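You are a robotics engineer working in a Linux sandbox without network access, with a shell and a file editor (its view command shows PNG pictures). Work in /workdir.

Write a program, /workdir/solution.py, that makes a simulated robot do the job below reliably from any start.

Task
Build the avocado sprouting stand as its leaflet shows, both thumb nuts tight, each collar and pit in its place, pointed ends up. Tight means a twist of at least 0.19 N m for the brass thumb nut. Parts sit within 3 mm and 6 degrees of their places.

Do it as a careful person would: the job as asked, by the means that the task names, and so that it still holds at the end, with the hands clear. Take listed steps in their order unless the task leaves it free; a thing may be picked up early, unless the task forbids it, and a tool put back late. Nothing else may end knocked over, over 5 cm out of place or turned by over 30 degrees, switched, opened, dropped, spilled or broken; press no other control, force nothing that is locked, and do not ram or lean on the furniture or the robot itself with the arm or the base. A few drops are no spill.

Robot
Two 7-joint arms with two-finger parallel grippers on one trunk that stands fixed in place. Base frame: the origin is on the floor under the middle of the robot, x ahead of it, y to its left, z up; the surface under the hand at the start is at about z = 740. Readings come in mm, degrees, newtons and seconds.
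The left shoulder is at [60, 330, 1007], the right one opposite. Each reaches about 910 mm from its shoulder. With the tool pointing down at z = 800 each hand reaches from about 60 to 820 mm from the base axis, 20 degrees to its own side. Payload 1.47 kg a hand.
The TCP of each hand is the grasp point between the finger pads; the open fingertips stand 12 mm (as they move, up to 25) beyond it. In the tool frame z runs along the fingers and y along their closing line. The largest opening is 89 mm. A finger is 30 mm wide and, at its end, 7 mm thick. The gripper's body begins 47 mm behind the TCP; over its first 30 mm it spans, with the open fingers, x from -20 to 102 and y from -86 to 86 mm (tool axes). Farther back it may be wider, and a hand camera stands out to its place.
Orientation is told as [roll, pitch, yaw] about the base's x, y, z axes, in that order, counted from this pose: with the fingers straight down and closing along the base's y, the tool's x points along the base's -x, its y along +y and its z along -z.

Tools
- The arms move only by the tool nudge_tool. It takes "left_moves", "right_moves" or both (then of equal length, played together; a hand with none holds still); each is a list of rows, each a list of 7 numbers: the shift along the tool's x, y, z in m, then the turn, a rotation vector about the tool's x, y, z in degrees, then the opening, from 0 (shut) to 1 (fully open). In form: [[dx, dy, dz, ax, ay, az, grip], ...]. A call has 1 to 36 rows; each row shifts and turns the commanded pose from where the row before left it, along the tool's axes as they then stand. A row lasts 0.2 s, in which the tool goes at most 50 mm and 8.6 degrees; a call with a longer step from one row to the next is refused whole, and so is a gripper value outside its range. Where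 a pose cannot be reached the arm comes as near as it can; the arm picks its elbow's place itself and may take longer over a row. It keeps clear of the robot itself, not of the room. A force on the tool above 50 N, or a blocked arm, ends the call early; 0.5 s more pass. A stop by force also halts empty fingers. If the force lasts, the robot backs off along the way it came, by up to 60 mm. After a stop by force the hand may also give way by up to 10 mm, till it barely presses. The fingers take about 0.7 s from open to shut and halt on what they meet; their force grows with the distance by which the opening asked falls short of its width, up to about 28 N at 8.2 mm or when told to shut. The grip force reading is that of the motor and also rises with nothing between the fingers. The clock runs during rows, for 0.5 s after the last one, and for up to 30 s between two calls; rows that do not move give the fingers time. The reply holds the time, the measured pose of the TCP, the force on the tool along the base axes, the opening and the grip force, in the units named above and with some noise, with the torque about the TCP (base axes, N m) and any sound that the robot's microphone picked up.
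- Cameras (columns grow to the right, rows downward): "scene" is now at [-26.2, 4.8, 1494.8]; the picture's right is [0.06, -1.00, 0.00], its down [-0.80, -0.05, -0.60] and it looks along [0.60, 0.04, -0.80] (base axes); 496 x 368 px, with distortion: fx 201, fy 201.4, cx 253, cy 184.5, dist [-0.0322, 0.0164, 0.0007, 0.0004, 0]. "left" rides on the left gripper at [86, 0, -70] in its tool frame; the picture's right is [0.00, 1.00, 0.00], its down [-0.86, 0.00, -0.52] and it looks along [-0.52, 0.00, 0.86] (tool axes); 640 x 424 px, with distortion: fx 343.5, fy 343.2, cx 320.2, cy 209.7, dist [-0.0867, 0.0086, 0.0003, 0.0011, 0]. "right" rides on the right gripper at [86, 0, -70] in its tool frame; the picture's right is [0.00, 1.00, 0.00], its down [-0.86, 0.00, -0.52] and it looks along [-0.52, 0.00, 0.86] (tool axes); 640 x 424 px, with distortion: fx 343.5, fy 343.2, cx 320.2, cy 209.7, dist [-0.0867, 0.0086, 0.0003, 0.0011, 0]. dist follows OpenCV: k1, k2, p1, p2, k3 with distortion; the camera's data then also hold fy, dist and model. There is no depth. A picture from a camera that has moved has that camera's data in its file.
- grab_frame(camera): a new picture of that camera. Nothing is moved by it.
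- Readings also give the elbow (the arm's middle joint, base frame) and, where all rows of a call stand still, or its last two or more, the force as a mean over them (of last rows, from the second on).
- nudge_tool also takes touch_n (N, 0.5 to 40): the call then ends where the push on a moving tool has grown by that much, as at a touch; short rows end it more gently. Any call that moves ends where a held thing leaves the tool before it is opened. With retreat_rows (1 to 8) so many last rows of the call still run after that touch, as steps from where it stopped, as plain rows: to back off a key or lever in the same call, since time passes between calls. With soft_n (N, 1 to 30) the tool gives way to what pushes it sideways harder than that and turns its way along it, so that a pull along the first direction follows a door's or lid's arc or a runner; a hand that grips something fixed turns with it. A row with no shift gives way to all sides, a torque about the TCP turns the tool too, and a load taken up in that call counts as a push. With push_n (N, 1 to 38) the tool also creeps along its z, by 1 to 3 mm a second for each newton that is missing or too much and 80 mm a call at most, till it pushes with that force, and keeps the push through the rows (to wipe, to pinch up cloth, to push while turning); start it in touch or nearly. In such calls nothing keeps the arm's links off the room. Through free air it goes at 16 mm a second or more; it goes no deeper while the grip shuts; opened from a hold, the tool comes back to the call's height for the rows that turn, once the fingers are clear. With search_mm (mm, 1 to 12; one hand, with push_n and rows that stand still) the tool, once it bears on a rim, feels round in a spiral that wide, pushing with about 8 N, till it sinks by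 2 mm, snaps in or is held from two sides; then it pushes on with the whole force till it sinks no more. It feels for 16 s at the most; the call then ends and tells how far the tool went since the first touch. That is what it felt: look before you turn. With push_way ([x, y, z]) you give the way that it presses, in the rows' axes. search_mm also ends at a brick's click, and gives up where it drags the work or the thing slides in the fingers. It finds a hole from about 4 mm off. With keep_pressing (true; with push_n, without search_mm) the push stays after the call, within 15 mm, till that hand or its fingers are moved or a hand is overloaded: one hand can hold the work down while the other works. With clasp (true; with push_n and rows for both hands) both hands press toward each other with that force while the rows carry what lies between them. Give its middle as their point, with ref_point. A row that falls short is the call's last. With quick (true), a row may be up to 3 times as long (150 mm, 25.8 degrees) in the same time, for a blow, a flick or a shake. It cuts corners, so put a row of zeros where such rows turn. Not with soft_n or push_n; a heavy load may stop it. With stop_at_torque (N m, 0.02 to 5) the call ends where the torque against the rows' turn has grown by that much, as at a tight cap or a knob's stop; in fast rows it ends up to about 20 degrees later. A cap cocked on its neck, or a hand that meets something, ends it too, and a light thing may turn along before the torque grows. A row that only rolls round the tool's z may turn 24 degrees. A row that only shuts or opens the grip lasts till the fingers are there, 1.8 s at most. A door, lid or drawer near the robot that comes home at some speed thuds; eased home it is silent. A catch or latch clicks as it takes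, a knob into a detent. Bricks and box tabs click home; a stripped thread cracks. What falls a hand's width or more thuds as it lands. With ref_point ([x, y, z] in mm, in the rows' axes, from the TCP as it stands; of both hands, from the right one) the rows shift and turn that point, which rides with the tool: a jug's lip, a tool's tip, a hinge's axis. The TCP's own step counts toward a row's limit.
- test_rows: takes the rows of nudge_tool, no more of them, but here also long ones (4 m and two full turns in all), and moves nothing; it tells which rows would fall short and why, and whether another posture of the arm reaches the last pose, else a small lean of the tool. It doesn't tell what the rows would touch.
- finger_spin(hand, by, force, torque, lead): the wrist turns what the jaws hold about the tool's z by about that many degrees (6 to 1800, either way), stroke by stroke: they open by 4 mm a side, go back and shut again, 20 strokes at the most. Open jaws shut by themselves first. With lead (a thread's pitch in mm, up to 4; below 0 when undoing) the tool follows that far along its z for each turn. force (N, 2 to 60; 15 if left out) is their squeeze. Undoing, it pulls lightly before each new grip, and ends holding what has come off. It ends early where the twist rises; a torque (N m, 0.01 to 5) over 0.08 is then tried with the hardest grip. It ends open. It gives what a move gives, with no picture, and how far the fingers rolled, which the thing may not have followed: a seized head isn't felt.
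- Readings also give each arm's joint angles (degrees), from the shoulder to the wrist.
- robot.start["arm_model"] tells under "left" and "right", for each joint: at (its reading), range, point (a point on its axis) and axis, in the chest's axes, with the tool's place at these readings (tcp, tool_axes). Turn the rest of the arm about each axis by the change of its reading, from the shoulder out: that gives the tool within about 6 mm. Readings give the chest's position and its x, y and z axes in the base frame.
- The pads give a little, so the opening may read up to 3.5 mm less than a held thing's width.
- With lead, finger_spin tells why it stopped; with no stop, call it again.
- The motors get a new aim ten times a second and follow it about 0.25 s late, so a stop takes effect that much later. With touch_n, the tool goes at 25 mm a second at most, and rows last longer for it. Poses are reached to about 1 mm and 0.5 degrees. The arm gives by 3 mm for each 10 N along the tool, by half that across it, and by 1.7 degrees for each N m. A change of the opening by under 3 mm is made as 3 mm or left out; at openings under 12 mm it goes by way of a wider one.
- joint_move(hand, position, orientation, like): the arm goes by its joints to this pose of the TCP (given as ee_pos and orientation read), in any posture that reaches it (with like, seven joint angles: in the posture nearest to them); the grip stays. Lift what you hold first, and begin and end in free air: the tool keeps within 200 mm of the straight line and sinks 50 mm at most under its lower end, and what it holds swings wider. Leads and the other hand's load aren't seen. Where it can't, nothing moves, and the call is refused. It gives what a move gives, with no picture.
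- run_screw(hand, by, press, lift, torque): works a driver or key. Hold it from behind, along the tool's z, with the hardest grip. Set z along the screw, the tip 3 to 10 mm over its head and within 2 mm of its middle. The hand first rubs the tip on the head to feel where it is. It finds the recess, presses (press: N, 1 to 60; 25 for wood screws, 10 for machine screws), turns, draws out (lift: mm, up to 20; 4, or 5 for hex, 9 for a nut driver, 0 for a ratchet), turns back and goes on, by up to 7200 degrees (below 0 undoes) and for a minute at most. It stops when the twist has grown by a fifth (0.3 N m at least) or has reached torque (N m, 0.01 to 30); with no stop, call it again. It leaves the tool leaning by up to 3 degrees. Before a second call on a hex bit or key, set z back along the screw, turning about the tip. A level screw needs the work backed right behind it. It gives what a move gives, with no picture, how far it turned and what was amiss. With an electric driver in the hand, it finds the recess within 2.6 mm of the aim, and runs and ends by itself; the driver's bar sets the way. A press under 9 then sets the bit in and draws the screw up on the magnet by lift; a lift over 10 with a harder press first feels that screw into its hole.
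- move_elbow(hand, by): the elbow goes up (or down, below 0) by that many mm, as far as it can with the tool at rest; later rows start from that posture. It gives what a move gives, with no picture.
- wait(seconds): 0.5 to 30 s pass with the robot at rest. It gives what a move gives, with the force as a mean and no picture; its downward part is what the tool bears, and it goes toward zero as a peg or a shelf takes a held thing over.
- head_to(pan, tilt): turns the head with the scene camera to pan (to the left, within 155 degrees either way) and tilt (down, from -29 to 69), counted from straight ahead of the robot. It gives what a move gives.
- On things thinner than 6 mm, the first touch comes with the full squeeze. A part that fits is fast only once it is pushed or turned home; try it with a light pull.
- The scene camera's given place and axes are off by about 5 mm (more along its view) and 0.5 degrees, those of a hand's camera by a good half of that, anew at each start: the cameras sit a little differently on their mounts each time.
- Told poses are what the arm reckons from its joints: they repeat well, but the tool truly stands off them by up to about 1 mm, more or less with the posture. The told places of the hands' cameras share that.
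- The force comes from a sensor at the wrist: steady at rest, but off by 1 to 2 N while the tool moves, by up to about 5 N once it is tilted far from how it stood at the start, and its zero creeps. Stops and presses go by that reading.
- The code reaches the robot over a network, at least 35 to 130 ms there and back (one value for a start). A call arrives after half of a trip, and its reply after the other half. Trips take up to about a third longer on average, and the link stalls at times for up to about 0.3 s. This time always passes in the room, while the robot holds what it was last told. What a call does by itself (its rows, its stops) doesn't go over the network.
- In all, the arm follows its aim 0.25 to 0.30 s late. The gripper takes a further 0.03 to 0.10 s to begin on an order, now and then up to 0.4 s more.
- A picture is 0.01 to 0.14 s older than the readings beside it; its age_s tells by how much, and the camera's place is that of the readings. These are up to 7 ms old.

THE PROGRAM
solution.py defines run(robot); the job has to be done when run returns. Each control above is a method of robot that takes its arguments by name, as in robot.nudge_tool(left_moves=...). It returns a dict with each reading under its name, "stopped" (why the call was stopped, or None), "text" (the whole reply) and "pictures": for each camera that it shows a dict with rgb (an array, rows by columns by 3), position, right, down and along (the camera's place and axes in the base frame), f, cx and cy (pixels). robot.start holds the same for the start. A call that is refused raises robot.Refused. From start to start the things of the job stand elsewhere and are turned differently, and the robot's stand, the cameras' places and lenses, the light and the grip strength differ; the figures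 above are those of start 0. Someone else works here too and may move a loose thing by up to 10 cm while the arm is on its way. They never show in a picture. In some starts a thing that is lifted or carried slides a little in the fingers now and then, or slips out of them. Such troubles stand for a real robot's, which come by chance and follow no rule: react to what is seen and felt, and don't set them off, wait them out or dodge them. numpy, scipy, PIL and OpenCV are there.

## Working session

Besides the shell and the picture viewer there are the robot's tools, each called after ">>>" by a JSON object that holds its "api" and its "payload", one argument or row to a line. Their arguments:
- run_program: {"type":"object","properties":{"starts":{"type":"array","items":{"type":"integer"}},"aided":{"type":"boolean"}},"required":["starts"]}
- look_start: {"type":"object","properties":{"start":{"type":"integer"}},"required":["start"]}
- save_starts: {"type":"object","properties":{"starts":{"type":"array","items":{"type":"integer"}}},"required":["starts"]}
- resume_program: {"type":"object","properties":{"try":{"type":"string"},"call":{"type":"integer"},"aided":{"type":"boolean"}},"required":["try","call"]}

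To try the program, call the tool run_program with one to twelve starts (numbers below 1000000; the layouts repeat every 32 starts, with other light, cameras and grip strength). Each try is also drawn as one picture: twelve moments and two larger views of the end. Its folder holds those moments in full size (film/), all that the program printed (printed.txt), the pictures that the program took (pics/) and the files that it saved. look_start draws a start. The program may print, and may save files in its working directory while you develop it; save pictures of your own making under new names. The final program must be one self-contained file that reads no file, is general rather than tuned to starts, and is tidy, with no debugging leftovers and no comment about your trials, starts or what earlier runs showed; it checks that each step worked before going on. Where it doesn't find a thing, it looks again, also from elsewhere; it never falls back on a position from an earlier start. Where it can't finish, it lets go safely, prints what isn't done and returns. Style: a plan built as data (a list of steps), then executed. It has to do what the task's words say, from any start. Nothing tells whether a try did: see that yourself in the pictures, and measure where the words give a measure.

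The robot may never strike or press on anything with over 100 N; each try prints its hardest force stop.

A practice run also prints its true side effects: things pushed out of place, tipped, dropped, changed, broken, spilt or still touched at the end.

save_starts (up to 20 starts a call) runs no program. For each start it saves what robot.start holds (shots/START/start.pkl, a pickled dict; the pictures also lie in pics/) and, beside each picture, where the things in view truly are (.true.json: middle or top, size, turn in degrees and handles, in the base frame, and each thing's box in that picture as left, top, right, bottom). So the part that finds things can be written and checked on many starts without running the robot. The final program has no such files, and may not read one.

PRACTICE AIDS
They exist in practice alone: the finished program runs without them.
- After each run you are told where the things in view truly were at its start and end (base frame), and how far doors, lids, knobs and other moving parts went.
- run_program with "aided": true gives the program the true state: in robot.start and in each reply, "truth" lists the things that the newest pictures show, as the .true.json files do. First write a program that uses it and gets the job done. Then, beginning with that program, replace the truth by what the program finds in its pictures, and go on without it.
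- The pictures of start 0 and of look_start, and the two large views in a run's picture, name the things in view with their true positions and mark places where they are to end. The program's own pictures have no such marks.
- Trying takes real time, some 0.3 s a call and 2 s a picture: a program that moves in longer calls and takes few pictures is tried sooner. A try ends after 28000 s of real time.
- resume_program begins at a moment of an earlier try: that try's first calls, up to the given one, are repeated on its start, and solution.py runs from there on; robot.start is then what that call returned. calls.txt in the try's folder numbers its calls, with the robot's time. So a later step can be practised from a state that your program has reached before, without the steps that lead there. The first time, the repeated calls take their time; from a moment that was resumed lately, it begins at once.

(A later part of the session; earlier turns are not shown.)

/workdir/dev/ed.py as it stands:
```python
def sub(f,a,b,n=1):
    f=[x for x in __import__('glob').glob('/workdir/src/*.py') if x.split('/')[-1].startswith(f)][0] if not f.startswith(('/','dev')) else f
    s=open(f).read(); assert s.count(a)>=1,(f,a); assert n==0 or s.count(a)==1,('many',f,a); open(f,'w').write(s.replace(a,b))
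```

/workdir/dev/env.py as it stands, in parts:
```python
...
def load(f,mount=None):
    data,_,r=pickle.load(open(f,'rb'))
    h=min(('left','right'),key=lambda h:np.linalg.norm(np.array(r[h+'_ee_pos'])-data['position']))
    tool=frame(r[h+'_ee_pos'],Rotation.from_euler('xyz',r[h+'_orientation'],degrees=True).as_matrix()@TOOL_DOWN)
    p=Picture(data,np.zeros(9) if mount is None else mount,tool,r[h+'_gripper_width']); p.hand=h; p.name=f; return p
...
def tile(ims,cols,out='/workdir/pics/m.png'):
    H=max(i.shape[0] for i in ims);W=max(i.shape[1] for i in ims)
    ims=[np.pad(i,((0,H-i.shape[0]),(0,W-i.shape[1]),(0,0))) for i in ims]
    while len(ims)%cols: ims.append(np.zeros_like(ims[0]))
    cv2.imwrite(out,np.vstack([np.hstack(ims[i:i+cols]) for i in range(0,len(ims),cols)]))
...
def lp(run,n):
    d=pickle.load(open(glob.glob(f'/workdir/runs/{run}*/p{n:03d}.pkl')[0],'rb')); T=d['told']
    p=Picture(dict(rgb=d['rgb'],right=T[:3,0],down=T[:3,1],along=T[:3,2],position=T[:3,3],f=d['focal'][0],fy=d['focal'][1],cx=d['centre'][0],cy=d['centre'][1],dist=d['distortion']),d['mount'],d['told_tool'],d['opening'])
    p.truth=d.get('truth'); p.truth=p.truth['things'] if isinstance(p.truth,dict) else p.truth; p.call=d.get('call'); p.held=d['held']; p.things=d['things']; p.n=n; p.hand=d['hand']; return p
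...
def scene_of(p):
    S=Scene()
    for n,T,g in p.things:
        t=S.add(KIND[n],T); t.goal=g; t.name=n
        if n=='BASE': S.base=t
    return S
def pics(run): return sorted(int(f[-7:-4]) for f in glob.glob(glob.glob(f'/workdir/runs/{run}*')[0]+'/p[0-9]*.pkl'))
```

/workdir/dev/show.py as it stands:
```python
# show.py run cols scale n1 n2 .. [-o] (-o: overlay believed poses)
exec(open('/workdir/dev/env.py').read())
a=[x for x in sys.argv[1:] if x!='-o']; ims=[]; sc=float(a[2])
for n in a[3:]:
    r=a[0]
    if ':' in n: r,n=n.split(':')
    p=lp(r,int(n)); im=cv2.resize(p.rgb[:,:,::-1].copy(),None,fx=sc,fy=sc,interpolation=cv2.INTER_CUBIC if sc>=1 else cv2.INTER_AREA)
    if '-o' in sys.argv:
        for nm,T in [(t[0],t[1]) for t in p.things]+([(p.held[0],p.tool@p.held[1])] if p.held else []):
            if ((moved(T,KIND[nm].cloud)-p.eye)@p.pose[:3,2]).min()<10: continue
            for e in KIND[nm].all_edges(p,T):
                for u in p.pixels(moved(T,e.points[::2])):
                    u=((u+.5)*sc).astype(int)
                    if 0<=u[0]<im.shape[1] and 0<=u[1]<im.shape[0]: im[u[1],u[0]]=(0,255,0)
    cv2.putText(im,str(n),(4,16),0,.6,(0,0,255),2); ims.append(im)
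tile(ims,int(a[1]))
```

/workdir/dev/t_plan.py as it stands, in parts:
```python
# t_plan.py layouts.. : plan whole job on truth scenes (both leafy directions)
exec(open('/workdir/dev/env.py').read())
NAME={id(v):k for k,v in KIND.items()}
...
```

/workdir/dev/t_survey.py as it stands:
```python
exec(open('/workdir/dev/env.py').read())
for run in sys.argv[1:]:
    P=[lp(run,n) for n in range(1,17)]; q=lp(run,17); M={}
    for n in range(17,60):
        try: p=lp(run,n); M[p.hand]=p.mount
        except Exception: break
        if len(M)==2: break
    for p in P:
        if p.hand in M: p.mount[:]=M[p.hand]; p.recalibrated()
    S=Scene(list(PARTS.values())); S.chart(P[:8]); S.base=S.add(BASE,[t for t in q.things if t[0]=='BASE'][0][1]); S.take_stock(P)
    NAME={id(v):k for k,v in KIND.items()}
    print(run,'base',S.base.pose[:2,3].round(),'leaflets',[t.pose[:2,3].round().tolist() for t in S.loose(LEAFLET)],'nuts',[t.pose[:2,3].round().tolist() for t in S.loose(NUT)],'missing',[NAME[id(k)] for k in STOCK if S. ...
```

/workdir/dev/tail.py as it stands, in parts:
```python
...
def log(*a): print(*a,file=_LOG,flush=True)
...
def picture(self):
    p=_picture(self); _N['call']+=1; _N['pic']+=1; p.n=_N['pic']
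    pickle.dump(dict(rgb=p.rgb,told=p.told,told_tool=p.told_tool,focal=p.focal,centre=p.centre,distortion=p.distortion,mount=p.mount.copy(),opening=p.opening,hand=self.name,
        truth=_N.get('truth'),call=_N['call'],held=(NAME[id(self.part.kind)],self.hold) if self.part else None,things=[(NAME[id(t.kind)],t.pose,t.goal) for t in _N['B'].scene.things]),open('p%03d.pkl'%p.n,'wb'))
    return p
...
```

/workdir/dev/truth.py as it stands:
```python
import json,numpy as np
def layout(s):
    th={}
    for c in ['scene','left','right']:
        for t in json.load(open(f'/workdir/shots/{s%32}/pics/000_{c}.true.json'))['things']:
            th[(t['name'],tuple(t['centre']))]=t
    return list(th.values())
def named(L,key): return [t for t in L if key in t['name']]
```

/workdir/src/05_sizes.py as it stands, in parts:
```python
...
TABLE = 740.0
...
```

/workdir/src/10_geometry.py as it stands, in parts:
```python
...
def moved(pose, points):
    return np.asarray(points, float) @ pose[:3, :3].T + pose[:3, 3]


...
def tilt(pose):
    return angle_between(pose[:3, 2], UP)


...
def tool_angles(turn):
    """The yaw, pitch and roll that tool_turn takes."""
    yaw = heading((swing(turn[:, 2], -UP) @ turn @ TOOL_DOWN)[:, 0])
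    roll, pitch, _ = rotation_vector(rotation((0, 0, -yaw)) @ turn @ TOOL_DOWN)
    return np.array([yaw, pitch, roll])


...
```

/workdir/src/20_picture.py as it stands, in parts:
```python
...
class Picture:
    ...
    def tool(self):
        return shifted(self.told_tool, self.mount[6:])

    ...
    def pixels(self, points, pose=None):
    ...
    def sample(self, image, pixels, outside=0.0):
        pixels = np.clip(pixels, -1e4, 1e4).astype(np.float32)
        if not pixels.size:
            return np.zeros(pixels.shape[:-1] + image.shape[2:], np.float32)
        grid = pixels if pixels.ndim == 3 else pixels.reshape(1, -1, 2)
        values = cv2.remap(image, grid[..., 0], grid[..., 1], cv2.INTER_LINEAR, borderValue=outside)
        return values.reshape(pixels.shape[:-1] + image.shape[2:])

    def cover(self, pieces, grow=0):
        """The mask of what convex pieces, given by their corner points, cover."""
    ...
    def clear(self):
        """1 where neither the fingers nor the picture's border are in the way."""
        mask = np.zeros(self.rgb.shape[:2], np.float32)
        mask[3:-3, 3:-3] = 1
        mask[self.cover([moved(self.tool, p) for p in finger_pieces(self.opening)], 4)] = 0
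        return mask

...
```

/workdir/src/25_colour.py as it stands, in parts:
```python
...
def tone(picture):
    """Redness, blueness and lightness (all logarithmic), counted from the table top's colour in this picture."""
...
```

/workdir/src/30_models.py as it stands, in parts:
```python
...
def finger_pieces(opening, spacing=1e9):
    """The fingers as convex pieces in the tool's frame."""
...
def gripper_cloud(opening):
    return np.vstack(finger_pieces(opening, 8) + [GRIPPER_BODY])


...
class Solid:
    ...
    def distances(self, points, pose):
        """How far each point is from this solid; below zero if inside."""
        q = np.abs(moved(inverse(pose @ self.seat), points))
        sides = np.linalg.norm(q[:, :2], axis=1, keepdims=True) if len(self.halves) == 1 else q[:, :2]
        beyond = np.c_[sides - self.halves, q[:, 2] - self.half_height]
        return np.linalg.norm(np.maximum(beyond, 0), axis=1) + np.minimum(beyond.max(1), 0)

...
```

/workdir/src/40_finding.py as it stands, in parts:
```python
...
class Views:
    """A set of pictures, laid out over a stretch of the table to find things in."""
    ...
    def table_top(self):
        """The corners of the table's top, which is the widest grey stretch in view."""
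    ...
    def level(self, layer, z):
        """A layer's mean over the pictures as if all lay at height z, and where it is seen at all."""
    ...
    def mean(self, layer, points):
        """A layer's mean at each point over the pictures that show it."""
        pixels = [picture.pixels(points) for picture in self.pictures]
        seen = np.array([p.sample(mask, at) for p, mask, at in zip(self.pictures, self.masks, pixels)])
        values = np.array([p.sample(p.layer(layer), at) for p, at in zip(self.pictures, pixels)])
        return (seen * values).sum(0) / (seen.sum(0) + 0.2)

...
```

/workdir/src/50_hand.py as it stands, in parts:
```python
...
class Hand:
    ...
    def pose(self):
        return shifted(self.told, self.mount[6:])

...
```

View /workdir/pics/m.png

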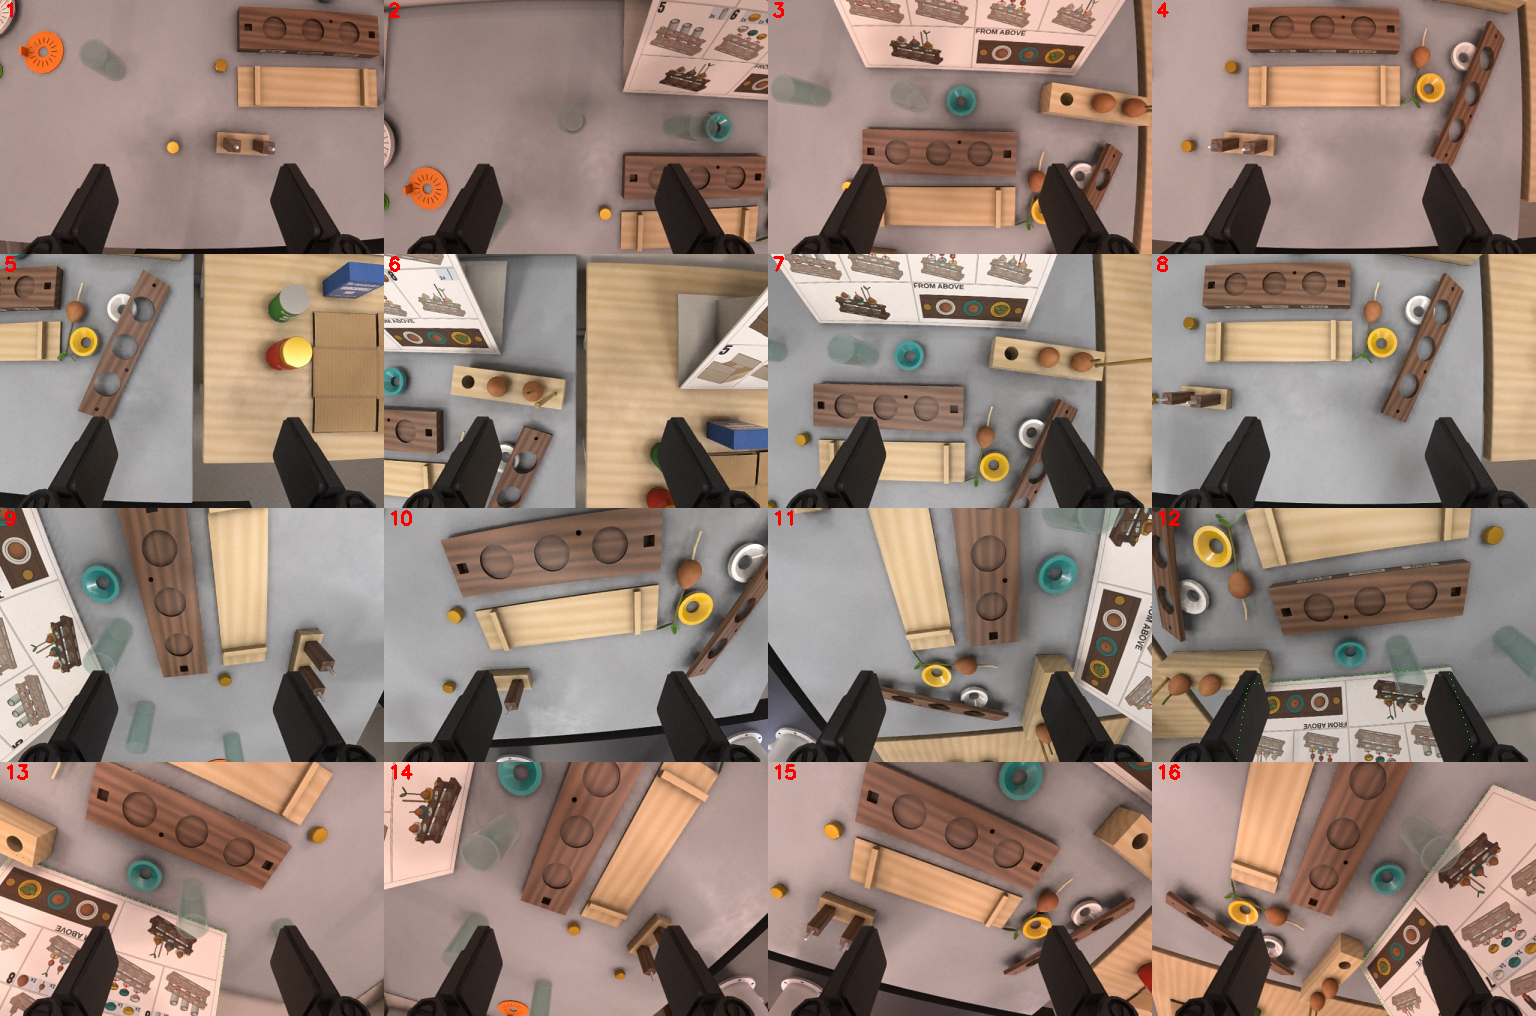

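```bash
cd /workdir; cat src/25_colour.py; sed -n 1,130p src/20_picture.py; python - <<'E'
exec(open('dev/env.py').read())
for r in sorted(glob.glob('runs/02[0-4]*/r00.pkl')):
    d=pickle.load(open(r,'rb')); t=d['table']; print(r, t.min(0), t.max(0), round(cv2.contourArea(t)/1e4))
E
```

```text
# ---------------------------------------------------------------- colours


def ramp(values, zero, one):
    return np.clip((values - zero) / (one - zero), 0.0, 1.0)


def tone(picture):
    """Redness, blueness and lightness (all logarithmic), counted from the table top's colour in this picture."""
    logs = np.log(picture.smooth + 8)
    values = np.dstack([logs[..., 0] - logs[..., 1], logs[..., 2] - logs[..., 1], logs[..., 1]])
    rows, columns = np.mgrid[2:values.shape[0]:5, 2:values.shape[1]:5]
    spots = picture.on_level(np.dstack([columns, rows]), TABLE)
    some = cv2.blur(values, (3, 3))[rows, columns]
    grey = ((np.abs(some[..., :2] - (-0.01, -0.04)).max(2) < 0.14) & (picture.clear[rows, columns] > 0)
            & (some[..., 2] > math.log(55)) & (some[..., 2] < math.log(240)))
    near = grey & (spots[..., 0] > 240) & (spots[..., 0] < 800) & (np.abs(spots[..., 1]) < 560)
    some = some[near if near.sum() > 150 else grey]
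    if len(some) < 20:
        return values - (-0.01, -0.04, 5.0)
    counts, reds, blues = np.histogram2d(some[:, 0], some[:, 1], 50, [[-0.25, 0.25]] * 2)
    i, j = np.unravel_index(ndimage.gaussian_filter(counts, 1.5).argmax(), counts.shape)
    return values - np.median(some[np.hypot(some[:, 0] - reds[i] - 0.005, some[:, 1] - blues[j] - 0.005) < 0.04], 0)


LAYERS = {
    "dark": lambda red, blue, light: -1.5 * light,
    "black": lambda red, blue, light: ramp(light, -0.5, -1.1),
    "walnut": lambda red, blue, light: ramp(red, 0.06, 0.18) * ramp(blue + 0.9 * red, -0.14, -0.05) * ramp(light, 0.25, 0.0),
    "pine": lambda red, blue, light: (ramp(blue, -0.12, -0.24) * ramp(blue, -0.7, -0.55) * ramp(blue + 1.3 * red, 0.03, -0.04)
                                      * ramp(red, -0.02, 0.04)),
    "paper": lambda red, blue, light: cv2.morphologyEx(ramp(light, 0.08, 0.32) * ramp(blue, -0.25, -0.15),
                                                       cv2.MORPH_CLOSE, np.ones((5, 5))),
    "table": lambda red, blue, light: ramp(np.hypot(red, 0.6 * blue), 0.1, 0.06) * ramp(light, -0.7, -0.5),
    "brass": lambda red, blue, light: ramp(blue, -0.35, -0.7) * ramp(red, -0.05, 0.03) * ramp(red, 0.58, 0.45),
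    "yellow": lambda red, blue, light: ramp(blue, -0.35, -0.65) * ramp(red, -0.05, 0.03) * ramp(red, 0.58, 0.45),
    "teal": lambda red, blue, light: ramp(red, -0.15, -0.42) * ramp(blue, -0.3, -0.15),
    "white": lambda red, blue, light: ramp(light, -0.05, 0.3) * ramp(np.hypot(red - 0.02, blue + 0.03), 0.17, 0.09),
    "glass": lambda red, blue, light: (ramp(-red - 0.6 * blue, 0.005, 0.08) * ramp(-red - 0.6 * blue, 0.35, 0.25)
                                       * ramp(red, 0.06, 0.02)),
    "tint": lambda red, blue, light: -red - 0.6 * blue,
    "pit": lambda red, blue, light: ramp(red, 0.2, 0.34) * ramp(blue, -0.22, -0.34) * ramp(blue, -0.75, -0.6),
    "stem": lambda red, blue, light: ramp(red, 0.12, 0.04) * ramp(blue, -0.08, -0.3) * ramp(light, 0.1, -0.15),
    "root": lambda red, blue, light: ramp(blue, -0.06, -0.16) * ramp(light, -0.4, -0.1) * ramp(red, 0.2, 0.14),
    "bamboo": lambda red, blue, light: ramp(blue, -0.15, -0.5),
    "straw": lambda red, blue, light: np.exp(light) * (1 - np.exp(blue)),
}
# ---------------------------------------------------------------- pictures and edge fitting


class Picture:
    """One camera frame. Its pose follows the latest calibration: the camera's shift and turn on its mount, then the arm's offset."""

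    def __init__(self, data, mount, tool=None, opening=0.0):
        self.rgb = np.asarray(data["rgb"])
        u, _, vt = np.linalg.svd(np.array([data["right"], data["down"], data["along"]], float).T)
        self.told = frame(data["position"], u @ vt)
        self.focal = np.array([data["f"], data.get("fy", data["f"])], float)
        self.centre = np.array([data["cx"], data["cy"]], float)
        self.distortion = np.array(data.get("dist", np.zeros(5)), float)
        self.mount, self.told_tool, self.opening = mount, tool, opening
        self.smooth = cv2.GaussianBlur(self.rgb.astype(np.float32), (0, 0), 0.6)
        self.layers = {}

    @property
    def pose(self):
        return self.mounted(self.mount)

    def mounted(self, mount):
        return shifted(self.told @ offset(mount[:6]), mount[6:])

    @property
    def tool(self):
        return shifted(self.told_tool, self.mount[6:])

    @property
    def eye(self):
        return self.pose[:3, 3]

    @property
    def flat(self):
        """Whether it looks so nearly level that it cannot tell how far off a thing is."""
        return self.told[2, 2] > -0.6

    def pixels(self, points, pose=None):
        pose = self.pose if pose is None else pose
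        q = (np.asarray(points, float) - pose[:3, 3]) @ pose[:3, :3]
        depth = np.maximum(q[..., 2], 1.0)
        x, y = q[..., 0] / depth, q[..., 1] / depth
        k1, k2, p1, p2, k3 = self.distortion
        r2 = np.minimum(x * x + y * y, 3.0)
        gain = 1 + r2 * (k1 + r2 * (k2 + r2 * k3))
        bent = np.stack([x * gain + 2 * p1 * x * y + p2 * (r2 + 2 * x * x),
                         y * gain + p1 * (r2 + 2 * y * y) + 2 * p2 * x * y], -1)
        return bent * self.focal + self.centre

    def rays(self, pixels):
        pixels = np.asarray(pixels, float)
        plain = cv2.undistortPointsIter(((pixels - self.centre) / self.focal).reshape(-1, 1, 2), np.eye(3),
                                        self.distortion, None, None, (3, 30, 1e-7)).reshape(-1, 2)
        return unit(np.c_[plain, np.ones(len(plain))] @ self.pose[:3, :3].T).reshape(pixels.shape[:-1] + (3,))

    def on_level(self, pixels, z):
        rays = self.rays(pixels)
        return self.eye + rays * ((z - self.eye[2]) / np.minimum(rays[..., 2], -0.02))[..., None]

    def sample(self, image, pixels, outside=0.0):
        pixels = np.clip(pixels, -1e4, 1e4).astype(np.float32)
        if not pixels.size:
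            return np.zeros(pixels.shape[:-1] + image.shape[2:], np.float32)
        grid = pixels if pixels.ndim == 3 else pixels.reshape(1, -1, 2)
        values = cv2.remap(image, grid[..., 0], grid[..., 1], cv2.INTER_LINEAR, borderValue=outside)
        return values.reshape(pixels.shape[:-1] + image.shape[2:])

    def cover(self, pieces, grow=0):
        """The mask of what convex pieces, given by their corner points, cover."""
        mask = np.zeros(self.rgb.shape[:2], np.uint8)
        pose = self.pose
        for points in pieces:
            points = points[(points - pose[:3, 3]) @ pose[:3, 2] > 12]
            if len(points) > 2:
                corners = np.clip(self.pixels(points, pose), -3000, 3000) * 16
                cv2.fillConvexPoly(mask, cv2.convexHull(corners.astype(np.int32)), 1, shift=4)
        return cv2.dilate(mask, np.ones((2 * grow + 1,) * 2, np.uint8)) > 0

    def clear(self):
        """1 where neither the fingers nor the picture's border are in the way."""
        mask = np.zeros(self.rgb.shape[:2], np.float32)
        mask[3:-3, 3:-3] = 1
        mask[self.cover([moved(self.tool, p) for p in finger_pieces(self.opening)], 4)] = 0
        return mask

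    def tones(self):
        return cv2.split(tone(self).astype(np.float32))

    def layer(self, name):
        """How much each pixel looks like one of the colours. The last few are kept."""
        if name not in self.layers:
            self.layers = dict([*list(self.layers.items())[-2:], (name, LAYERS[name](*self.tones).astype(np.float32))])
        return self.layers[name]

    def recalibrated(self):
        vars(self).pop("clear", None)


class Edges:
    """Points on a model's edges (in its own frame), their directions, and the layer that is high to their left."""

    def __init__(self, points, tangents, layer):
        self.points, self.tangents, self.layer = points, tangents, layer

    def where(self, keep):
        return Edges(self.points[keep], self.tangents[keep], self.layer)


def loop_edges(corners, layer, spacing=2.0, trim=0.0, inward=True):
    """Edges along a closed loop that runs anticlockwise as the camera sees it."""
    corners = corners if inward else corners[::-1]
    points, tangents = [], []
    for a, b in zip(corners, np.roll(corners, -1, 0)):
        length = np.linalg.norm(b - a)
        if length > 2 * trim + 1e-6:
            count = max(1, int((length - 2 * trim) / spacing))
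            along = trim + (np.arange(count) + 0.5) / count * (length - 2 * trim)
            points.append(a + np.outer(along / length, b - a))
            tangents.append(np.tile((b - a) / length, (count, 1)))
    if not points:
        return Edges(np.zeros((0, 3)), np.zeros((0, 3)), layer)
    return Edges(np.vstack(points), np.vstack(tangents), layer)


def outline_edges(picture, pose, pieces, spacing=2.0):
    """The silhouette of a body made of convex pieces, each given as (corner points, layer)."""
    to_camera = inverse(picture.pose) @ pose

runs/020_start166/r00.pkl [ 250. -429.] [1009.  657.] 82
runs/020_start169/r00.pkl [ 250. -381.] [1009.  657.] 78
runs/020_start174/r00.pkl [ 250. -483.] [1009.  657.] 85
runs/020_start175/r00.pkl [ 250. -426.] [1009.  657.] 82
runs/020_start176/r00.pkl [ 250. -528.] [1009.  657.] 89
runs/020_start177/r00.pkl [ 250. -483.] [1009.  657.] 86
runs/020_start178/r00.pkl [ 250. -492.] [1009.  657.] 86
runs/020_start179/r00.pkl [ 250. -423.] [1009.  657.] 81
runs/021_start166/r00.pkl [ 250. -429.] [1009.  657.] 82
runs/021_start169/r00.pkl [ 250. -381.] [1009.  657.] 78
runs/021_start174/r00.pkl [ 250. -486.] [1009.  657.] 85
runs/021_start175/r00.pkl [ 250. -426.] [1009.  657.] 82
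runs/021_start176/r00.pkl [ 250. -528.] [1009.  657.] 89
runs/021_start178/r00.pkl [ 250. -489.] [1009.  657.] 86
runs/021_start180/r00.pkl [ 250. -480.] [1009.  657.] 85
runs/021_start181/r00.pkl [ 250. -432.] [1009.  657.] 82
runs/024_start182/r00.pkl [ 250. -330.] [1009.  657.] 74
runs/024_start183/r00.pkl [ 538. -228.] [994. 657.] 28
runs/024_start184/r00.pkl [ 250. -375.] [1009.  657.] 78
runs/024_start185/r00.pkl [ 250. -429.] [1009.  657.] 82
runs/024_start186/r00.pkl [ 250. -480.] [1009.  657.] 86
runs/024_start188/r00.pkl [ 250. -384.] [1006.  657.] 78
runs/024_start189/r00.pkl [ 250. -426.] [1009.  657.] 82
runs/024_start191/r00.pkl [ 250. -231.] [1009.  657.] 67
```

```bash
cd /workdir; cat > dev/t_table.py <<'E'
exec(open('/workdir/dev/env.py').read())
ims=[]
for run in sys.argv[1:]:
    P=[lp(run,n) for n in range(1,9)]
    V=Views(P); total,weight=V.level('table',TABLE)
    m=total>0.6*weight+0.1; o=ndimage.binary_opening(m,iterations=4)
    im=np.dstack([m*120+o*120]*3).astype(np.uint8)
    t=V.table_top(); pts=((t-V.spots[0,0])/3)[:,::-1].astype(np.int32)
    cv2.polylines(im,[pts],True,(0,0,255),1); im=im[::-1,::-1].copy(); cv2.putText(im,run[-3:],(4,16),0,.5,(0,255,0),1); ims.append(im)
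tile(ims,4)
E
python dev/t_table.py $(ls -d runs/024_* runs/021_* | xargs -n1 basename)
```

```text
(no output)
```

View /workdir/pics/m.png

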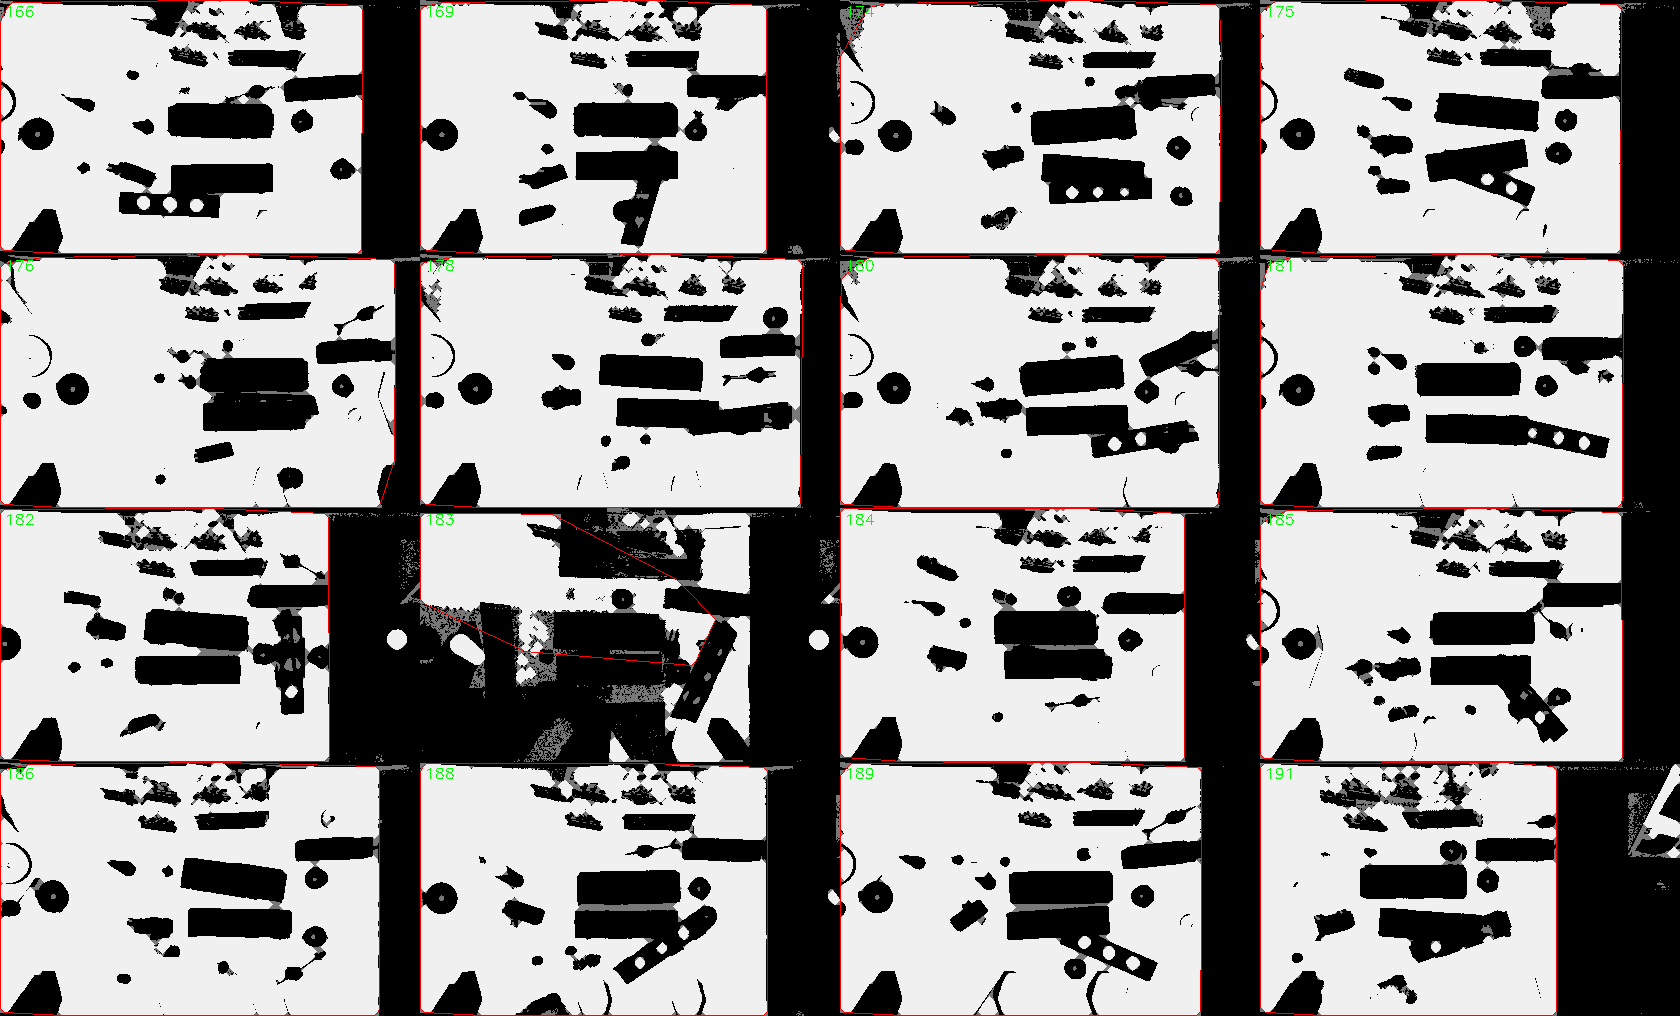

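```bash
cd /workdir; cat > dev/t_cast.py <<'E'
exec(open('/workdir/dev/env.py').read())
out=[]
for d in sorted(glob.glob('runs/0[12]*/p001.pkl')):
    run=d.split('/')[1]
    if run[:3] in('022','023'): continue
    row=[]
    for n in (1,8):
        try: p=lp(run,n)
        except Exception: continue
        logs=np.log(p.smooth+8); v=np.dstack([logs[...,0]-logs[...,1],logs[...,2]-logs[...,1],logs[...,1]])
        X=np.array([[x,y*(1 if n==1 else .5)-(0 if n==1 else 100),740] for x in range(300,380,8) for y in range(100,400,10)],float)
        u=p.pixels(X); ok=p.sample(p.clear,u)>.5
        c=np.median(p.sample(v.astype(np.float32),u)[ok],0)
        fm=(p.cover([moved(p.tool,q) for q in finger_pieces(p.opening)[:1]+finger_pieces(p.opening)[5:6]],0))
        f=np.median(p.smooth[ndimage.binary_erosion(fm,iterations=6)],0)
        row.append((c[0],c[1],np.exp(c[2]),*f))
        out.append(row[-1])
    print(run,np.array(row).round(2).tolist())
o=np.array(out); print(o.min(0),o.max(0),o.mean(0),o.std(0))
E
python dev/t_cast.py | cut -c1-170
```

```text
011_start2 [[-0.019999999552965164, -0.0, 146.6699981689453, 31.190000534057617, 31.059999465942383, 30.3700008392334], [-0.009999999776482582, -0.009999999776482582, 174
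012_start2 [[-0.019999999552965164, -0.0, 146.9199981689453, 31.09000015258789, 30.969999313354492, 30.260000228881836], [-0.009999999776482582, -0.009999999776482582, 17
012_start4 [[0.009999999776482582, -0.019999999552965164, 154.47999572753906, 34.459999084472656, 33.029998779296875, 31.450000762939453], [-0.009999999776482582, 0.00999
012_start5 [[0.03999999910593033, -0.07000000029802322, 145.13999938964844, 34.0, 31.170000076293945, 28.100000381469727], [0.029999999329447746, -0.05999999865889549, 16
014_start64 [[-0.0, -0.029999999329447746, 162.75999450683594, 36.630001068115234, 35.630001068115234, 33.790000915527344], [-0.029999999329447746, -0.029999999329447746,
014_start67 [[0.05000000074505806, -0.07999999821186066, 157.1300048828125, 38.63999938964844, 35.150001525878906, 31.299999237060547], [0.019999999552965164, -0.03999999
014_start70 [[0.0, -0.029999999329447746, 159.63999938964844, 36.27000045776367, 35.189998626708984, 33.099998474121094], [-0.009999999776482582, -0.03999999910593033, 18
014_start71 [[0.009999999776482582, -0.0, 159.4499969482422, 38.33000183105469, 36.97999954223633, 36.130001068115234], [-0.009999999776482582, 0.009999999776482582, 180.
015_start36 [[0.029999999329447746, -0.10000000149011612, 137.25, 29.84000015258789, 28.040000915527344, 23.850000381469727], [0.019999999552965164, -0.10999999940395355,
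015_start40 [[0.05999999865889549, -0.07000000029802322, 197.25, 47.790000915527344, 43.939998626708984, 40.290000915527344], [0.009999999776482582, -0.07000000029802322,
015_start45 [[-0.019999999552965164, -0.03999999910593033, 161.82000732421875, 35.81999969482422, 35.83000183105469, 33.380001068115234], [0.009999999776482582, -0.059999
015_start46 [[0.009999999776482582, -0.07000000029802322, 161.63999938964844, 38.27000045776367, 36.900001525878906, 33.40999984741211], [0.09000000357627869, -0.10000000
015_start47 [[-0.029999999329447746, 0.029999999329447746, 177.35000610351562, 40.349998474121094, 40.54999923706055, 41.400001525878906], [-0.019999999552965164, 0.01999
015_start51 [[0.0, -0.029999999329447746, 194.88999938964844, 45.279998779296875, 43.84000015258789, 41.41999816894531], [-0.009999999776482582, -0.029999999329447746, 18
015_start53 [[0.029999999329447746, -0.10000000149011612, 141.82000732421875, 32.040000915527344, 30.200000762939453, 26.700000762939453], [0.029999999329447746, -0.03999
015_start54 [[0.09000000357627869, -0.1599999964237213, 175.47999572753906, 36.470001220703125, 32.040000915527344, 25.68000030517578], [0.07000000029802322, -0.100000001
015_start61 [[0.019999999552965164, -0.09000000357627869, 156.5800018310547, 32.099998474121094, 30.139999389648438, 26.290000915527344], [0.03999999910593033, -0.0900000
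017_start100 [[0.05999999865889549, -0.14000000059604645, 158.00999450683594, 34.779998779296875, 31.149999618530273, 25.56999969482422], [0.05999999865889549, -0.1099999
017_start96 [[0.009999999776482582, -0.03999999910593033, 155.4499969482422, 35.56999969482422, 33.95000076293945, 31.440000534057617], [-0.0, -0.03999999910593033, 155.8
018_start101 [[0.009999999776482582, -0.07999999821186066, 174.52999877929688, 42.61000061035156, 40.540000915527344, 35.630001068115234], [-0.009999999776482582, -0.0500
018_start103 [[-0.019999999552965164, -0.029999999329447746, 144.7899932861328, 29.229999542236328, 29.139999389648438, 27.579999923706055], [-0.029999999329447746, -0.02
018_start104 [[0.07000000029802322, -0.07000000029802322, 190.10000610351562, 45.130001068115234, 41.08000183105469, 37.45000076293945], [0.05999999865889549, -0.05999999
018_start105 [[-0.03999999910593033, -0.029999999329447746, 149.27000427246094, 29.690000534057617, 30.0, 28.25], [0.10000000149011612, -0.07999999821186066, 149.46000671
018_start107 [[0.029999999329447746, -0.09000000357627869, 174.39999389648438, 43.150001525878906, 40.33000183105469, 35.349998474121094], [-0.009999999776482582, -0.0500
018_start109 [[0.03999999910593033, -0.10999999940395355, 142.7100067138672, 33.88999938964844, 31.09000015258789, 26.520000457763672], [0.05000000074505806, -0.100000001
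018_start110 [[0.07000000029802322, -0.10000000149011612, 151.41000366210938, 39.130001068115234, 34.70000076293945, 30.639999389648438], [0.029999999329447746, -0.059999
018_start114 [[0.09000000357627869, -0.09000000357627869, 175.4499969482422, 39.22999954223633, 33.83000183105469, 29.81999969482422], [0.019999999552965164, -0.050000000
018_start118 [[0.05999999865889549, -0.09000000357627869, 148.50999450683594, 37.0, 32.38999938964844, 28.030000686645508], [0.03999999910593033, -0.07000000029802322, 17
018_start97 [[-0.03999999910593033, -0.03999999910593033, 172.9499969482422, 38.20000076293945, 39.029998779296875, 37.0099983215332], [-0.019999999552965164, -0.07000000
018_start98 [[-0.05999999865889549, 0.05999999865889549, 147.89999389648438, 31.65999984741211, 33.18000030517578, 35.029998779296875], [-0.03999999910593033, 0.029999999
018_start99 [[0.019999999552965164, -0.019999999552965164, 160.67999267578125, 37.310001373291016, 35.540000915527344, 33.97999954223633], [0.019999999552965164, -0.05999
019_start131 [[0.009999999776482582, -0.07000000029802322, 155.07000732421875, 37.38999938964844, 35.7400016784668, 31.530000686645508], [0.03999999910593033, -0.09000000
019_start135 [[-0.029999999329447746, 0.019999999552965164, 173.1699981689453, 39.0, 39.4900016784668, 39.88999938964844], [0.029999999329447746, -0.05999999865889549, 15
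019_start140 [[0.029999999329447746, -0.07999999821186066, 179.10000610351562, 43.4900016784668, 40.709999084472656, 36.16999816894531], [0.05999999865889549, -0.07999999
019_start141 [[-0.05999999865889549, 0.0, 165.1300048828125, 34.5, 36.459999084472656, 36.08000183105469], [-0.029999999329447746, 0.0, 161.97999572753906, 30.45000076293
019_start155 [[0.03999999910593033, -0.05999999865889549, 172.47999572753906, 39.400001525878906, 36.47999954223633, 33.09000015258789], [0.009999999776482582, -0.0500000
019_start158 [[0.029999999329447746, -0.07000000029802322, 152.49000549316406, 35.61000061035156, 32.95000076293945, 29.43000030517578], [0.019999999552965164, -0.0599999
020_start166 [[0.0, -0.07000000029802322, 180.3800048828125, 41.16999816894531, 39.75, 36.060001373291016], [0.019999999552965164, -0.07000000029802322, 180.0299987792968
020_start169 [[-0.05000000074505806, 0.009999999776482582, 149.3699951171875, 28.690000534057617, 29.719999313354492, 29.709999084472656], [0.019999999552965164, -0.03999
020_start174 [[-0.0, -0.03999999910593033, 150.5, 33.20000076293945, 32.33000183105469, 30.049999237060547], [-0.029999999329447746, -0.009999999776482582, 173.0200042724
020_start175 [[0.009999999776482582, -0.029999999329447746, 158.57000732421875, 34.310001373291016, 32.970001220703125, 30.860000610351562], [-0.009999999776482582, 0.009
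020_start176 [[0.0, -0.05000000074505806, 176.60000610351562, 43.04999923706055, 41.7400016784668, 38.619998931884766], [-0.0, -0.05000000074505806, 153.83999633789062, 3
020_start177 [[-0.029999999329447746, -0.0, 175.72999572753906, 38.86000061035156, 39.58000183105469, 39.13999938964844], [-0.0, -0.019999999552965164, 184.02999877929688
020_start178 [[-0.029999999329447746, -0.0, 147.6699981689453, 32.439998626708984, 32.79999923706055, 32.2400016784668], [0.009999999776482582, -0.029999999329447746, 164
020_start179 [[0.029999999329447746, -0.05000000074505806, 182.63999938964844, 44.099998474121094, 41.56999969482422, 38.720001220703125], [0.029999999329447746, -0.03999
021_start166 [[0.0, -0.07000000029802322, 180.1699981689453, 41.25, 39.83000183105469, 36.119998931884766], [0.019999999552965164, -0.07000000029802322, 166.1499938964843
021_start169 [[-0.05000000074505806, 0.009999999776482582, 149.0800018310547, 28.75, 29.809999465942383, 29.770000457763672], [0.019999999552965164, -0.03999999910593033,
021_start174 [[-0.0, -0.03999999910593033, 150.5800018310547, 33.290000915527344, 32.439998626708984, 30.139999389648438], [-0.029999999329447746, -0.009999999776482582, 
021_start175 [[0.009999999776482582, -0.029999999329447746, 158.7100067138672, 34.310001373291016, 32.970001220703125, 30.860000610351562], [-0.009999999776482582, 0.0099
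021_start176 [[0.0, -0.05000000074505806, 176.0500030517578, 43.150001525878906, 41.83000183105469, 38.66999816894531], [-0.0, -0.05000000074505806, 153.97000122070312, 3
021_start178 [[-0.029999999329447746, -0.0, 147.6699981689453, 32.439998626708984, 32.79999923706055, 32.2400016784668], [0.009999999776482582, -0.029999999329447746, 164
021_start180 [[0.07000000029802322, -0.07999999821186066, 167.7899932861328, 41.04999923706055, 36.47999954223633, 32.65999984741211], [0.05999999865889549, -0.0799999982
021_start181 [[-0.0, -0.009999999776482582, 145.7100067138672, 34.2599983215332, 33.15999984741211, 31.8700008392334], [0.0, -0.03999999910593033, 162.86000061035156, 33.
024_start182 [[-0.029999999329447746, -0.029999999329447746, 143.7100067138672, 29.489999771118164, 29.610000610351562, 27.690000534057617], [-0.029999999329447746, -0.03
024_start183 [[0.14000000059604645, -0.029999999329447746, 143.30999755859375, 37.79999923706055, 29.940000534057617, 27.860000610351562], [0.009999999776482582, 0.009999
024_start184 [[0.029999999329447746, -0.07000000029802322, 173.1699981689453, 37.88999938964844, 35.66999816894531, 31.799999237060547], [0.05000000074505806, -0.07999999
024_start185 [[0.019999999552965164, -0.05000000074505806, 178.36000061035156, 42.04999923706055, 39.77000045776367, 36.470001220703125], [0.009999999776482582, -0.029999
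024_start186 [[-0.009999999776482582, -0.03999999910593033, 155.66000366210938, 35.04999923706055, 34.95000076293945, 32.84000015258789], [0.009999999776482582, -0.039999
024_start188 [[-0.0, -0.029999999329447746, 143.33999633789062, 32.15999984741211, 31.06999969482422, 29.200000762939453], [-0.009999999776482582, -0.019999999552965164, 
024_start189 [[-0.03999999910593033, -0.019999999552965164, 186.75, 44.22999954223633, 45.16999816894531, 43.58000183105469], [0.009999999776482582, -0.05999999865889549,
024_start191 [[0.019999999552965164, -0.07999999821186066, 156.24000549316406, 33.11000061035156, 31.670000076293945, 28.260000228881836], [0.009999999776482582, -0.05000
[ -0.06  -0.16 137.25  27.    24.28  20.39] [  0.14   0.06 218.78  48.92  45.45  43.58] [  0.01  -0.05 166.09  36.78  34.85  31.97] [ 0.04  0.04 15.56  4.53  4.15  4.33]
```

```bash
cd /workdir; cat dev/ed.py; python - <<'E'
exec(open('dev/ed.py').read())
sub('25','''    """Redness, blueness and lightness (all logarithmic), counted from the table top's colour in this picture."""''',
'''    """Redness, blueness and lightness (all logarithmic), counted from the table top's colour, which is about as grey as the fingers."""''')
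sub('25','''    grey = ((np.abs(some[..., :2] - (-0.01, -0.04)).max(2) < 0.14) & (picture.clear[rows, columns] > 0)
            & (some[..., 2] > math.log(55)) & (some[..., 2] < math.log(240)))
''','''    clear = picture.clear[rows, columns] > 0
    fingers = some[~clear & (some[..., 2] < math.log(75))]
    cast = np.median(fingers[:, :2], 0) + (-0.025, 0.015) if len(fingers) > 50 else (0.01, -0.05)
    grey = clear & (np.abs(some[..., :2] - cast).max(2) < 0.12) & (some[..., 2] > math.log(55)) & (some[..., 2] < math.log(240))
''')
sub('25',"return values - (-0.01, -0.04, 5.0)","return values - (*cast, 5.0)")
sub('25',"np.histogram2d(some[:, 0], some[:, 1], 50, [[-0.25, 0.25]] * 2)","np.histogram2d(some[:, 0], some[:, 1], 70, [[-0.35, 0.35]] * 2)")
E
cat > /tmp/t.py <<'E'
exec(open('/workdir/dev/env.py').read())
R=[]
for run in ['024_start183','021_start169','021_start180','024_start185','018_start98','017_start100']:
    D=[]
    for n in pics(run)[::3][:60]:
        p=lp(run,n); logs=np.log(p.smooth+8); v=np.dstack([logs[...,0]-logs[...,1],logs[...,2]-logs[...,1],logs[...,1]])
        ref=(v-tone(p))[0,0]; some=v[2::5,2::5]; f=some[(p.clear[2::5,2::5]==0)&(some[...,2]<math.log(75))]
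        D.append(np.r_[ref[:2]-np.median(f[:,:2],0),len(f),n])
    D=np.array(D); print(run,np.median(D,0),D.min(0),D.max(0), D[np.abs(D[:,:2]-np.median(D[:,:2],0)).max(1)>.05][:,[0,1,3]].round(2).tolist())
E
python /tmp/t.py; python dev/t_survey.py 024_start183
```

```text
def sub(f,a,b,n=1):
    f=[x for x in __import__('glob').glob('/workdir/src/*.py') if x.split('/')[-1].startswith(f)][0] if not f.startswith(('/','dev')) else f
    s=open(f).read(); assert s.count(a)>=1,(f,a); assert n==0 or s.count(a)==1,('many',f,a); open(f,'w').write(s.replace(a,b))
024_start183 [  -0.06    0.05 1093.     89.5 ] [  -0.1     0.02 1004.      1.  ] [  -0.04    0.1  1314.    178.  ] []
021_start169 [  -0.04    0.03 1100.     50.5 ] [ -0.07   0.01 947.     1.  ] [  -0.02    0.06 1402.    100.  ] []
021_start180 [  -0.06    0.04 1015.     67.  ] [ -0.09   0.01 816.     1.  ] [  -0.03    0.1  1278.    133.  ] [[-0.09000000357627869, 0.10000000149011612, 73.0]]
024_start185 [  -0.05    0.05 1133.     88.  ] [ -0.08   0.01 939.     1.  ] [  -0.02    0.09 1373.    175.  ] []
018_start98 [  -0.05    0.05 1122.     89.5 ] [ -0.12   0.02 934.     1.  ] [  -0.03    0.12 1473.    178.  ] [[-0.11999999731779099, 0.019999999552965164, 100.0], [-0.09000000357627869, 0.11999999731779099, 136.0]]
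017_start100 [  -0.06    0.05 1203.5    89.5 ] [  -0.09   -0.02 1082.      1.  ] [  -0.02    0.1  1439.    178.  ] [[-0.019999999552965164, -0.019999999552965164, 64.0]]
024_start183 base [636.  92.] leaflets [[810.0, 92.0], [776.0, -788.0]] nuts [[565.0, 274.0], [408.0, 368.0]] missing []
```

```bash
cd /workdir; python - <<'E'
exec(open('dev/ed.py').read())
sub('25',"+ (-0.025, 0.015) if","+ (-0.055, 0.05) if")
E
grep -n -E "DROP|EXAMINED|TROUBLE|MOVE|STEP|GAVEUP|STOCK" runs/024_start191/log.txt | cut -c1-220 | tail -32; grep -n -A12 "MOVE BASE" runs/024_start191/log.txt | cut -c1-200 | head -40
```

```text
913:TROUBLE there is no free way for the hand
914:TROUBLE there is no free way for the hand
915:TROUBLE there is no free way for the hand
916:TROUBLE there is no free way for the hand
917:TROUBLE there is no free way for the hand
918:TROUBLE there is no free way for the hand
919:GAVEUP 11 there is no free way for the hand
920:TROUBLE there is no free way for the hand
921:STEP 12 the sprouted pit t1573.5 cpu 144
922:TROUBLE there is no free way for the hand
923:TROUBLE there is no free way for the hand
924:TROUBLE there is no free way for the hand
925:TROUBLE there is no free way for the hand
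926:TROUBLE there is no free way for the hand
927:TROUBLE there is no free way for the hand
928:TROUBLE there is no free way for the hand
929:TROUBLE there is no free way for the hand
930:TROUBLE there is no free way for the hand
931:GAVEUP 12 there is no free way for the hand
932:TROUBLE there is no free way for the hand
933:STEP 13 the leafy pit t1573.5 cpu 147
934:TROUBLE there is no free way for the hand
935:TROUBLE there is no free way for the hand
936:TROUBLE there is no free way for the hand
937:TROUBLE there is no free way for the hand
938:TROUBLE there is no free way for the hand
939:TROUBLE there is no free way for the hand
940:TROUBLE there is no free way for the hand
941:TROUBLE there is no free way for the hand
942:TROUBLE there is no free way for the hand
943:GAVEUP 13 there is no free way for the hand
944:TROUBLE there is no free way for the hand
882:  MOVE BASE [646.1 190.5 740. ] left final=False to [626.1 190.5 740. ] cost 23 [-90. -15.  -0.] c4 [-90. -15.  -0.] c4
883-  #662 t1555 l nudge_ n7  p[645.6 313.4 896.2] a[-89.7 -14.8  -0.2] F[ 0.5 -1.3 -0.4] w83.9  
884-    meas STAND p[223] ag0.84 at[646.2 191.3 740. ] d[ 0. -0. -0.] r[ 0. -0.  0.]
885-    study STAND p[223] ag1.84 at[646.2 191.3 740. ] d[ 0.1  0.8 -0. ] r[-0.  -0.  -0.1]
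886-  #664 t1556 l nudge_ n1  p[645.8 314.  879.5] a[-89.8 -15.3  -0. ] F[ 0.5 -0.9 -0.2] w83.9  
887-  #665 t1558 l nudge_ n1 {'touch_n': 6} p[645.2 314.4 840.6] a[-89.7 -14.9  -0.2] F[ 0.4 -1.1 -0.1] w83.9  
888-    meas STAND p[224] ag0.92 at[646.2 191.  740. ] d[-0. -0.  0.] r[ 0. -0. -0.]
889-    study STAND p[224] ag1.91 at[646.2 191.  740. ] d[-0.  -0.3  0. ] r[ 0.1 -0.  -0.1]
890-  #667 t1560 l nudge_ n2  p[646.2 314.1 840.7] a[-89.7 -14.8  -0.2] F[ 0.6 -1.7  0.1] w60.1  
891-  #668 t1562 l nudge_ n5 {'touch_n': 15} p[629.  316.2 841.3] a[-87.8 -14.9   0.5] F[ 6.6 -0.7  0.2] w60.5  
892-  #669 t1564 l nudge_ n2  p[629.2 316.3 841.4] a[-87.6 -14.9   0.4] F[ 0.7 -1.3  0.3] w83.5  
893-  #670 t1565 l nudge_ n3  p[626.2 313.5 896.3] a[-89.6 -15.   -0.1] F[ 0.9 -1.   0. ] w83.5  
894-    meas STAND p[225] ag0.84 at[637.7 193.1 740. ] d[ 0.  -0.1  0. ] r[ 0. -0.  0.]
```

```bash
cd /workdir; sed -n 894,902p runs/024_start191/log.txt | cut -c1-200; cat dev/t_now.py; cat > /tmp/t.py <<'E'
exec(open('/workdir/dev/env.py').read())
p=lp('024_start191',225); print(p.tool[:3,3],tool_angles(p.tool[:3,:3]))
S=scene_of(p)
for t in S.things: print(t.name,t.pose[:3,3],tilt(t.pose).__round__())
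c=moved(p.tool,gripper_cloud(84)); print({t.name:d for t,d in S.distances(c).items()})
E
python /tmp/t.py; python dev/show.py 024_start191 3 0.8 222 223 224 225 226 227 -o
```

```text
    meas STAND p[225] ag0.84 at[637.7 193.1 740. ] d[ 0.  -0.1  0. ] r[ 0. -0.  0.]
    study STAND p[225] ag1.75 at[637.7 193.1 740. ] d[ 8.8 -0.1  0. ] r[ 0. -0.  3.]
  #672 t1568 l nudge_ n7  p[ 688.1  157.6 1006. ] a[-96.4  -0.   -0.4] F[ 0.6 -2.1 -0.4] w88.9  
  #674 t1574 l nudge_ n19  p[739.1 150.2 830.6] a[165.3   0.1  -0. ] F[ 0.6 -0.8  0.2] w88.9  q[ -1  63  36  49 -33  75  12]
TROUBLE there is no free way for the hand
TROUBLE there is no free way for the hand
TROUBLE there is no free way for the hand
TROUBLE there is no free way for the hand
TROUBLE there is no free way for the hand
# t_now.py RUN pic step [n]: plan from the things noted with a picture
import sys; sys.argv,A=sys.argv[:1],sys.argv[1:]
__name__='x'; exec(open('/workdir/dev/t_plan.py').read())
def state(run,n):
    d=pickle.load(open(sorted(glob.glob(f'/workdir/runs/{run}*/s[0-9]*.pkl'))[-1],'rb')); S=Scene(list(PARTS.values())); S.table=d['table']; S.clutter=d['clutter']
    for name,T,g in lp(run,n if n>0 else pics(run)[n]).things:
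        t=S.add(KIND[name],T)
        if g is not None: t.goal=[p.goal for p in PARTS.values() if p.kind is t.kind and np.allclose(p.goal,g)][0]
        if name=='BASE': S.base=t
    return S
if len(A)>2:
    S=state(A[0],int(A[1])); print(plan(S,int(A[2]),int(A[2])+(int(A[3]) if len(A)>3 else 1),room=False,verbose=True))
[626.54 313.69 896.33] [-89.6  -15.05  -0.04]
LEAFLET [804.38 207.57 740.61] 0
BASE [628.96 193.13 740.03] 0
POST [628.79 323.42 747.15] 0
HOLDER [531.97 420.7  740.  ] 0
bare [629.56 270.54 853.03] 1
leafy [630.5  115.45 852.67] 0
white [629.9  270.34 848.1 ] 0
teal [628.5  193.34 848.03] 0
NUT [629.1   63.82 828.92] 0
NUT [628.55 323.03 829.17] 0
REST [521.63 155.16 740.92] 0
VASE [629.34 117.06 755.74] 1
VASE [629.01 193.16 756.03] 0
POST [629.42  63.26 746.92] 0
RAIL [629.13 193.06 820.05] 0
VASE [629.24 270.45 756.1 ] 0
yellow [630.55 115.61 847.94] 0
sprouted [628.91 193.13 853.2 ] 2
RACK [741.71 -94.74 739.9 ] 0
STAKE [801.43  56.45 744.91] 90
{'bare': 25.0, 'white': 25.0, 'VASE': 25.0}
```

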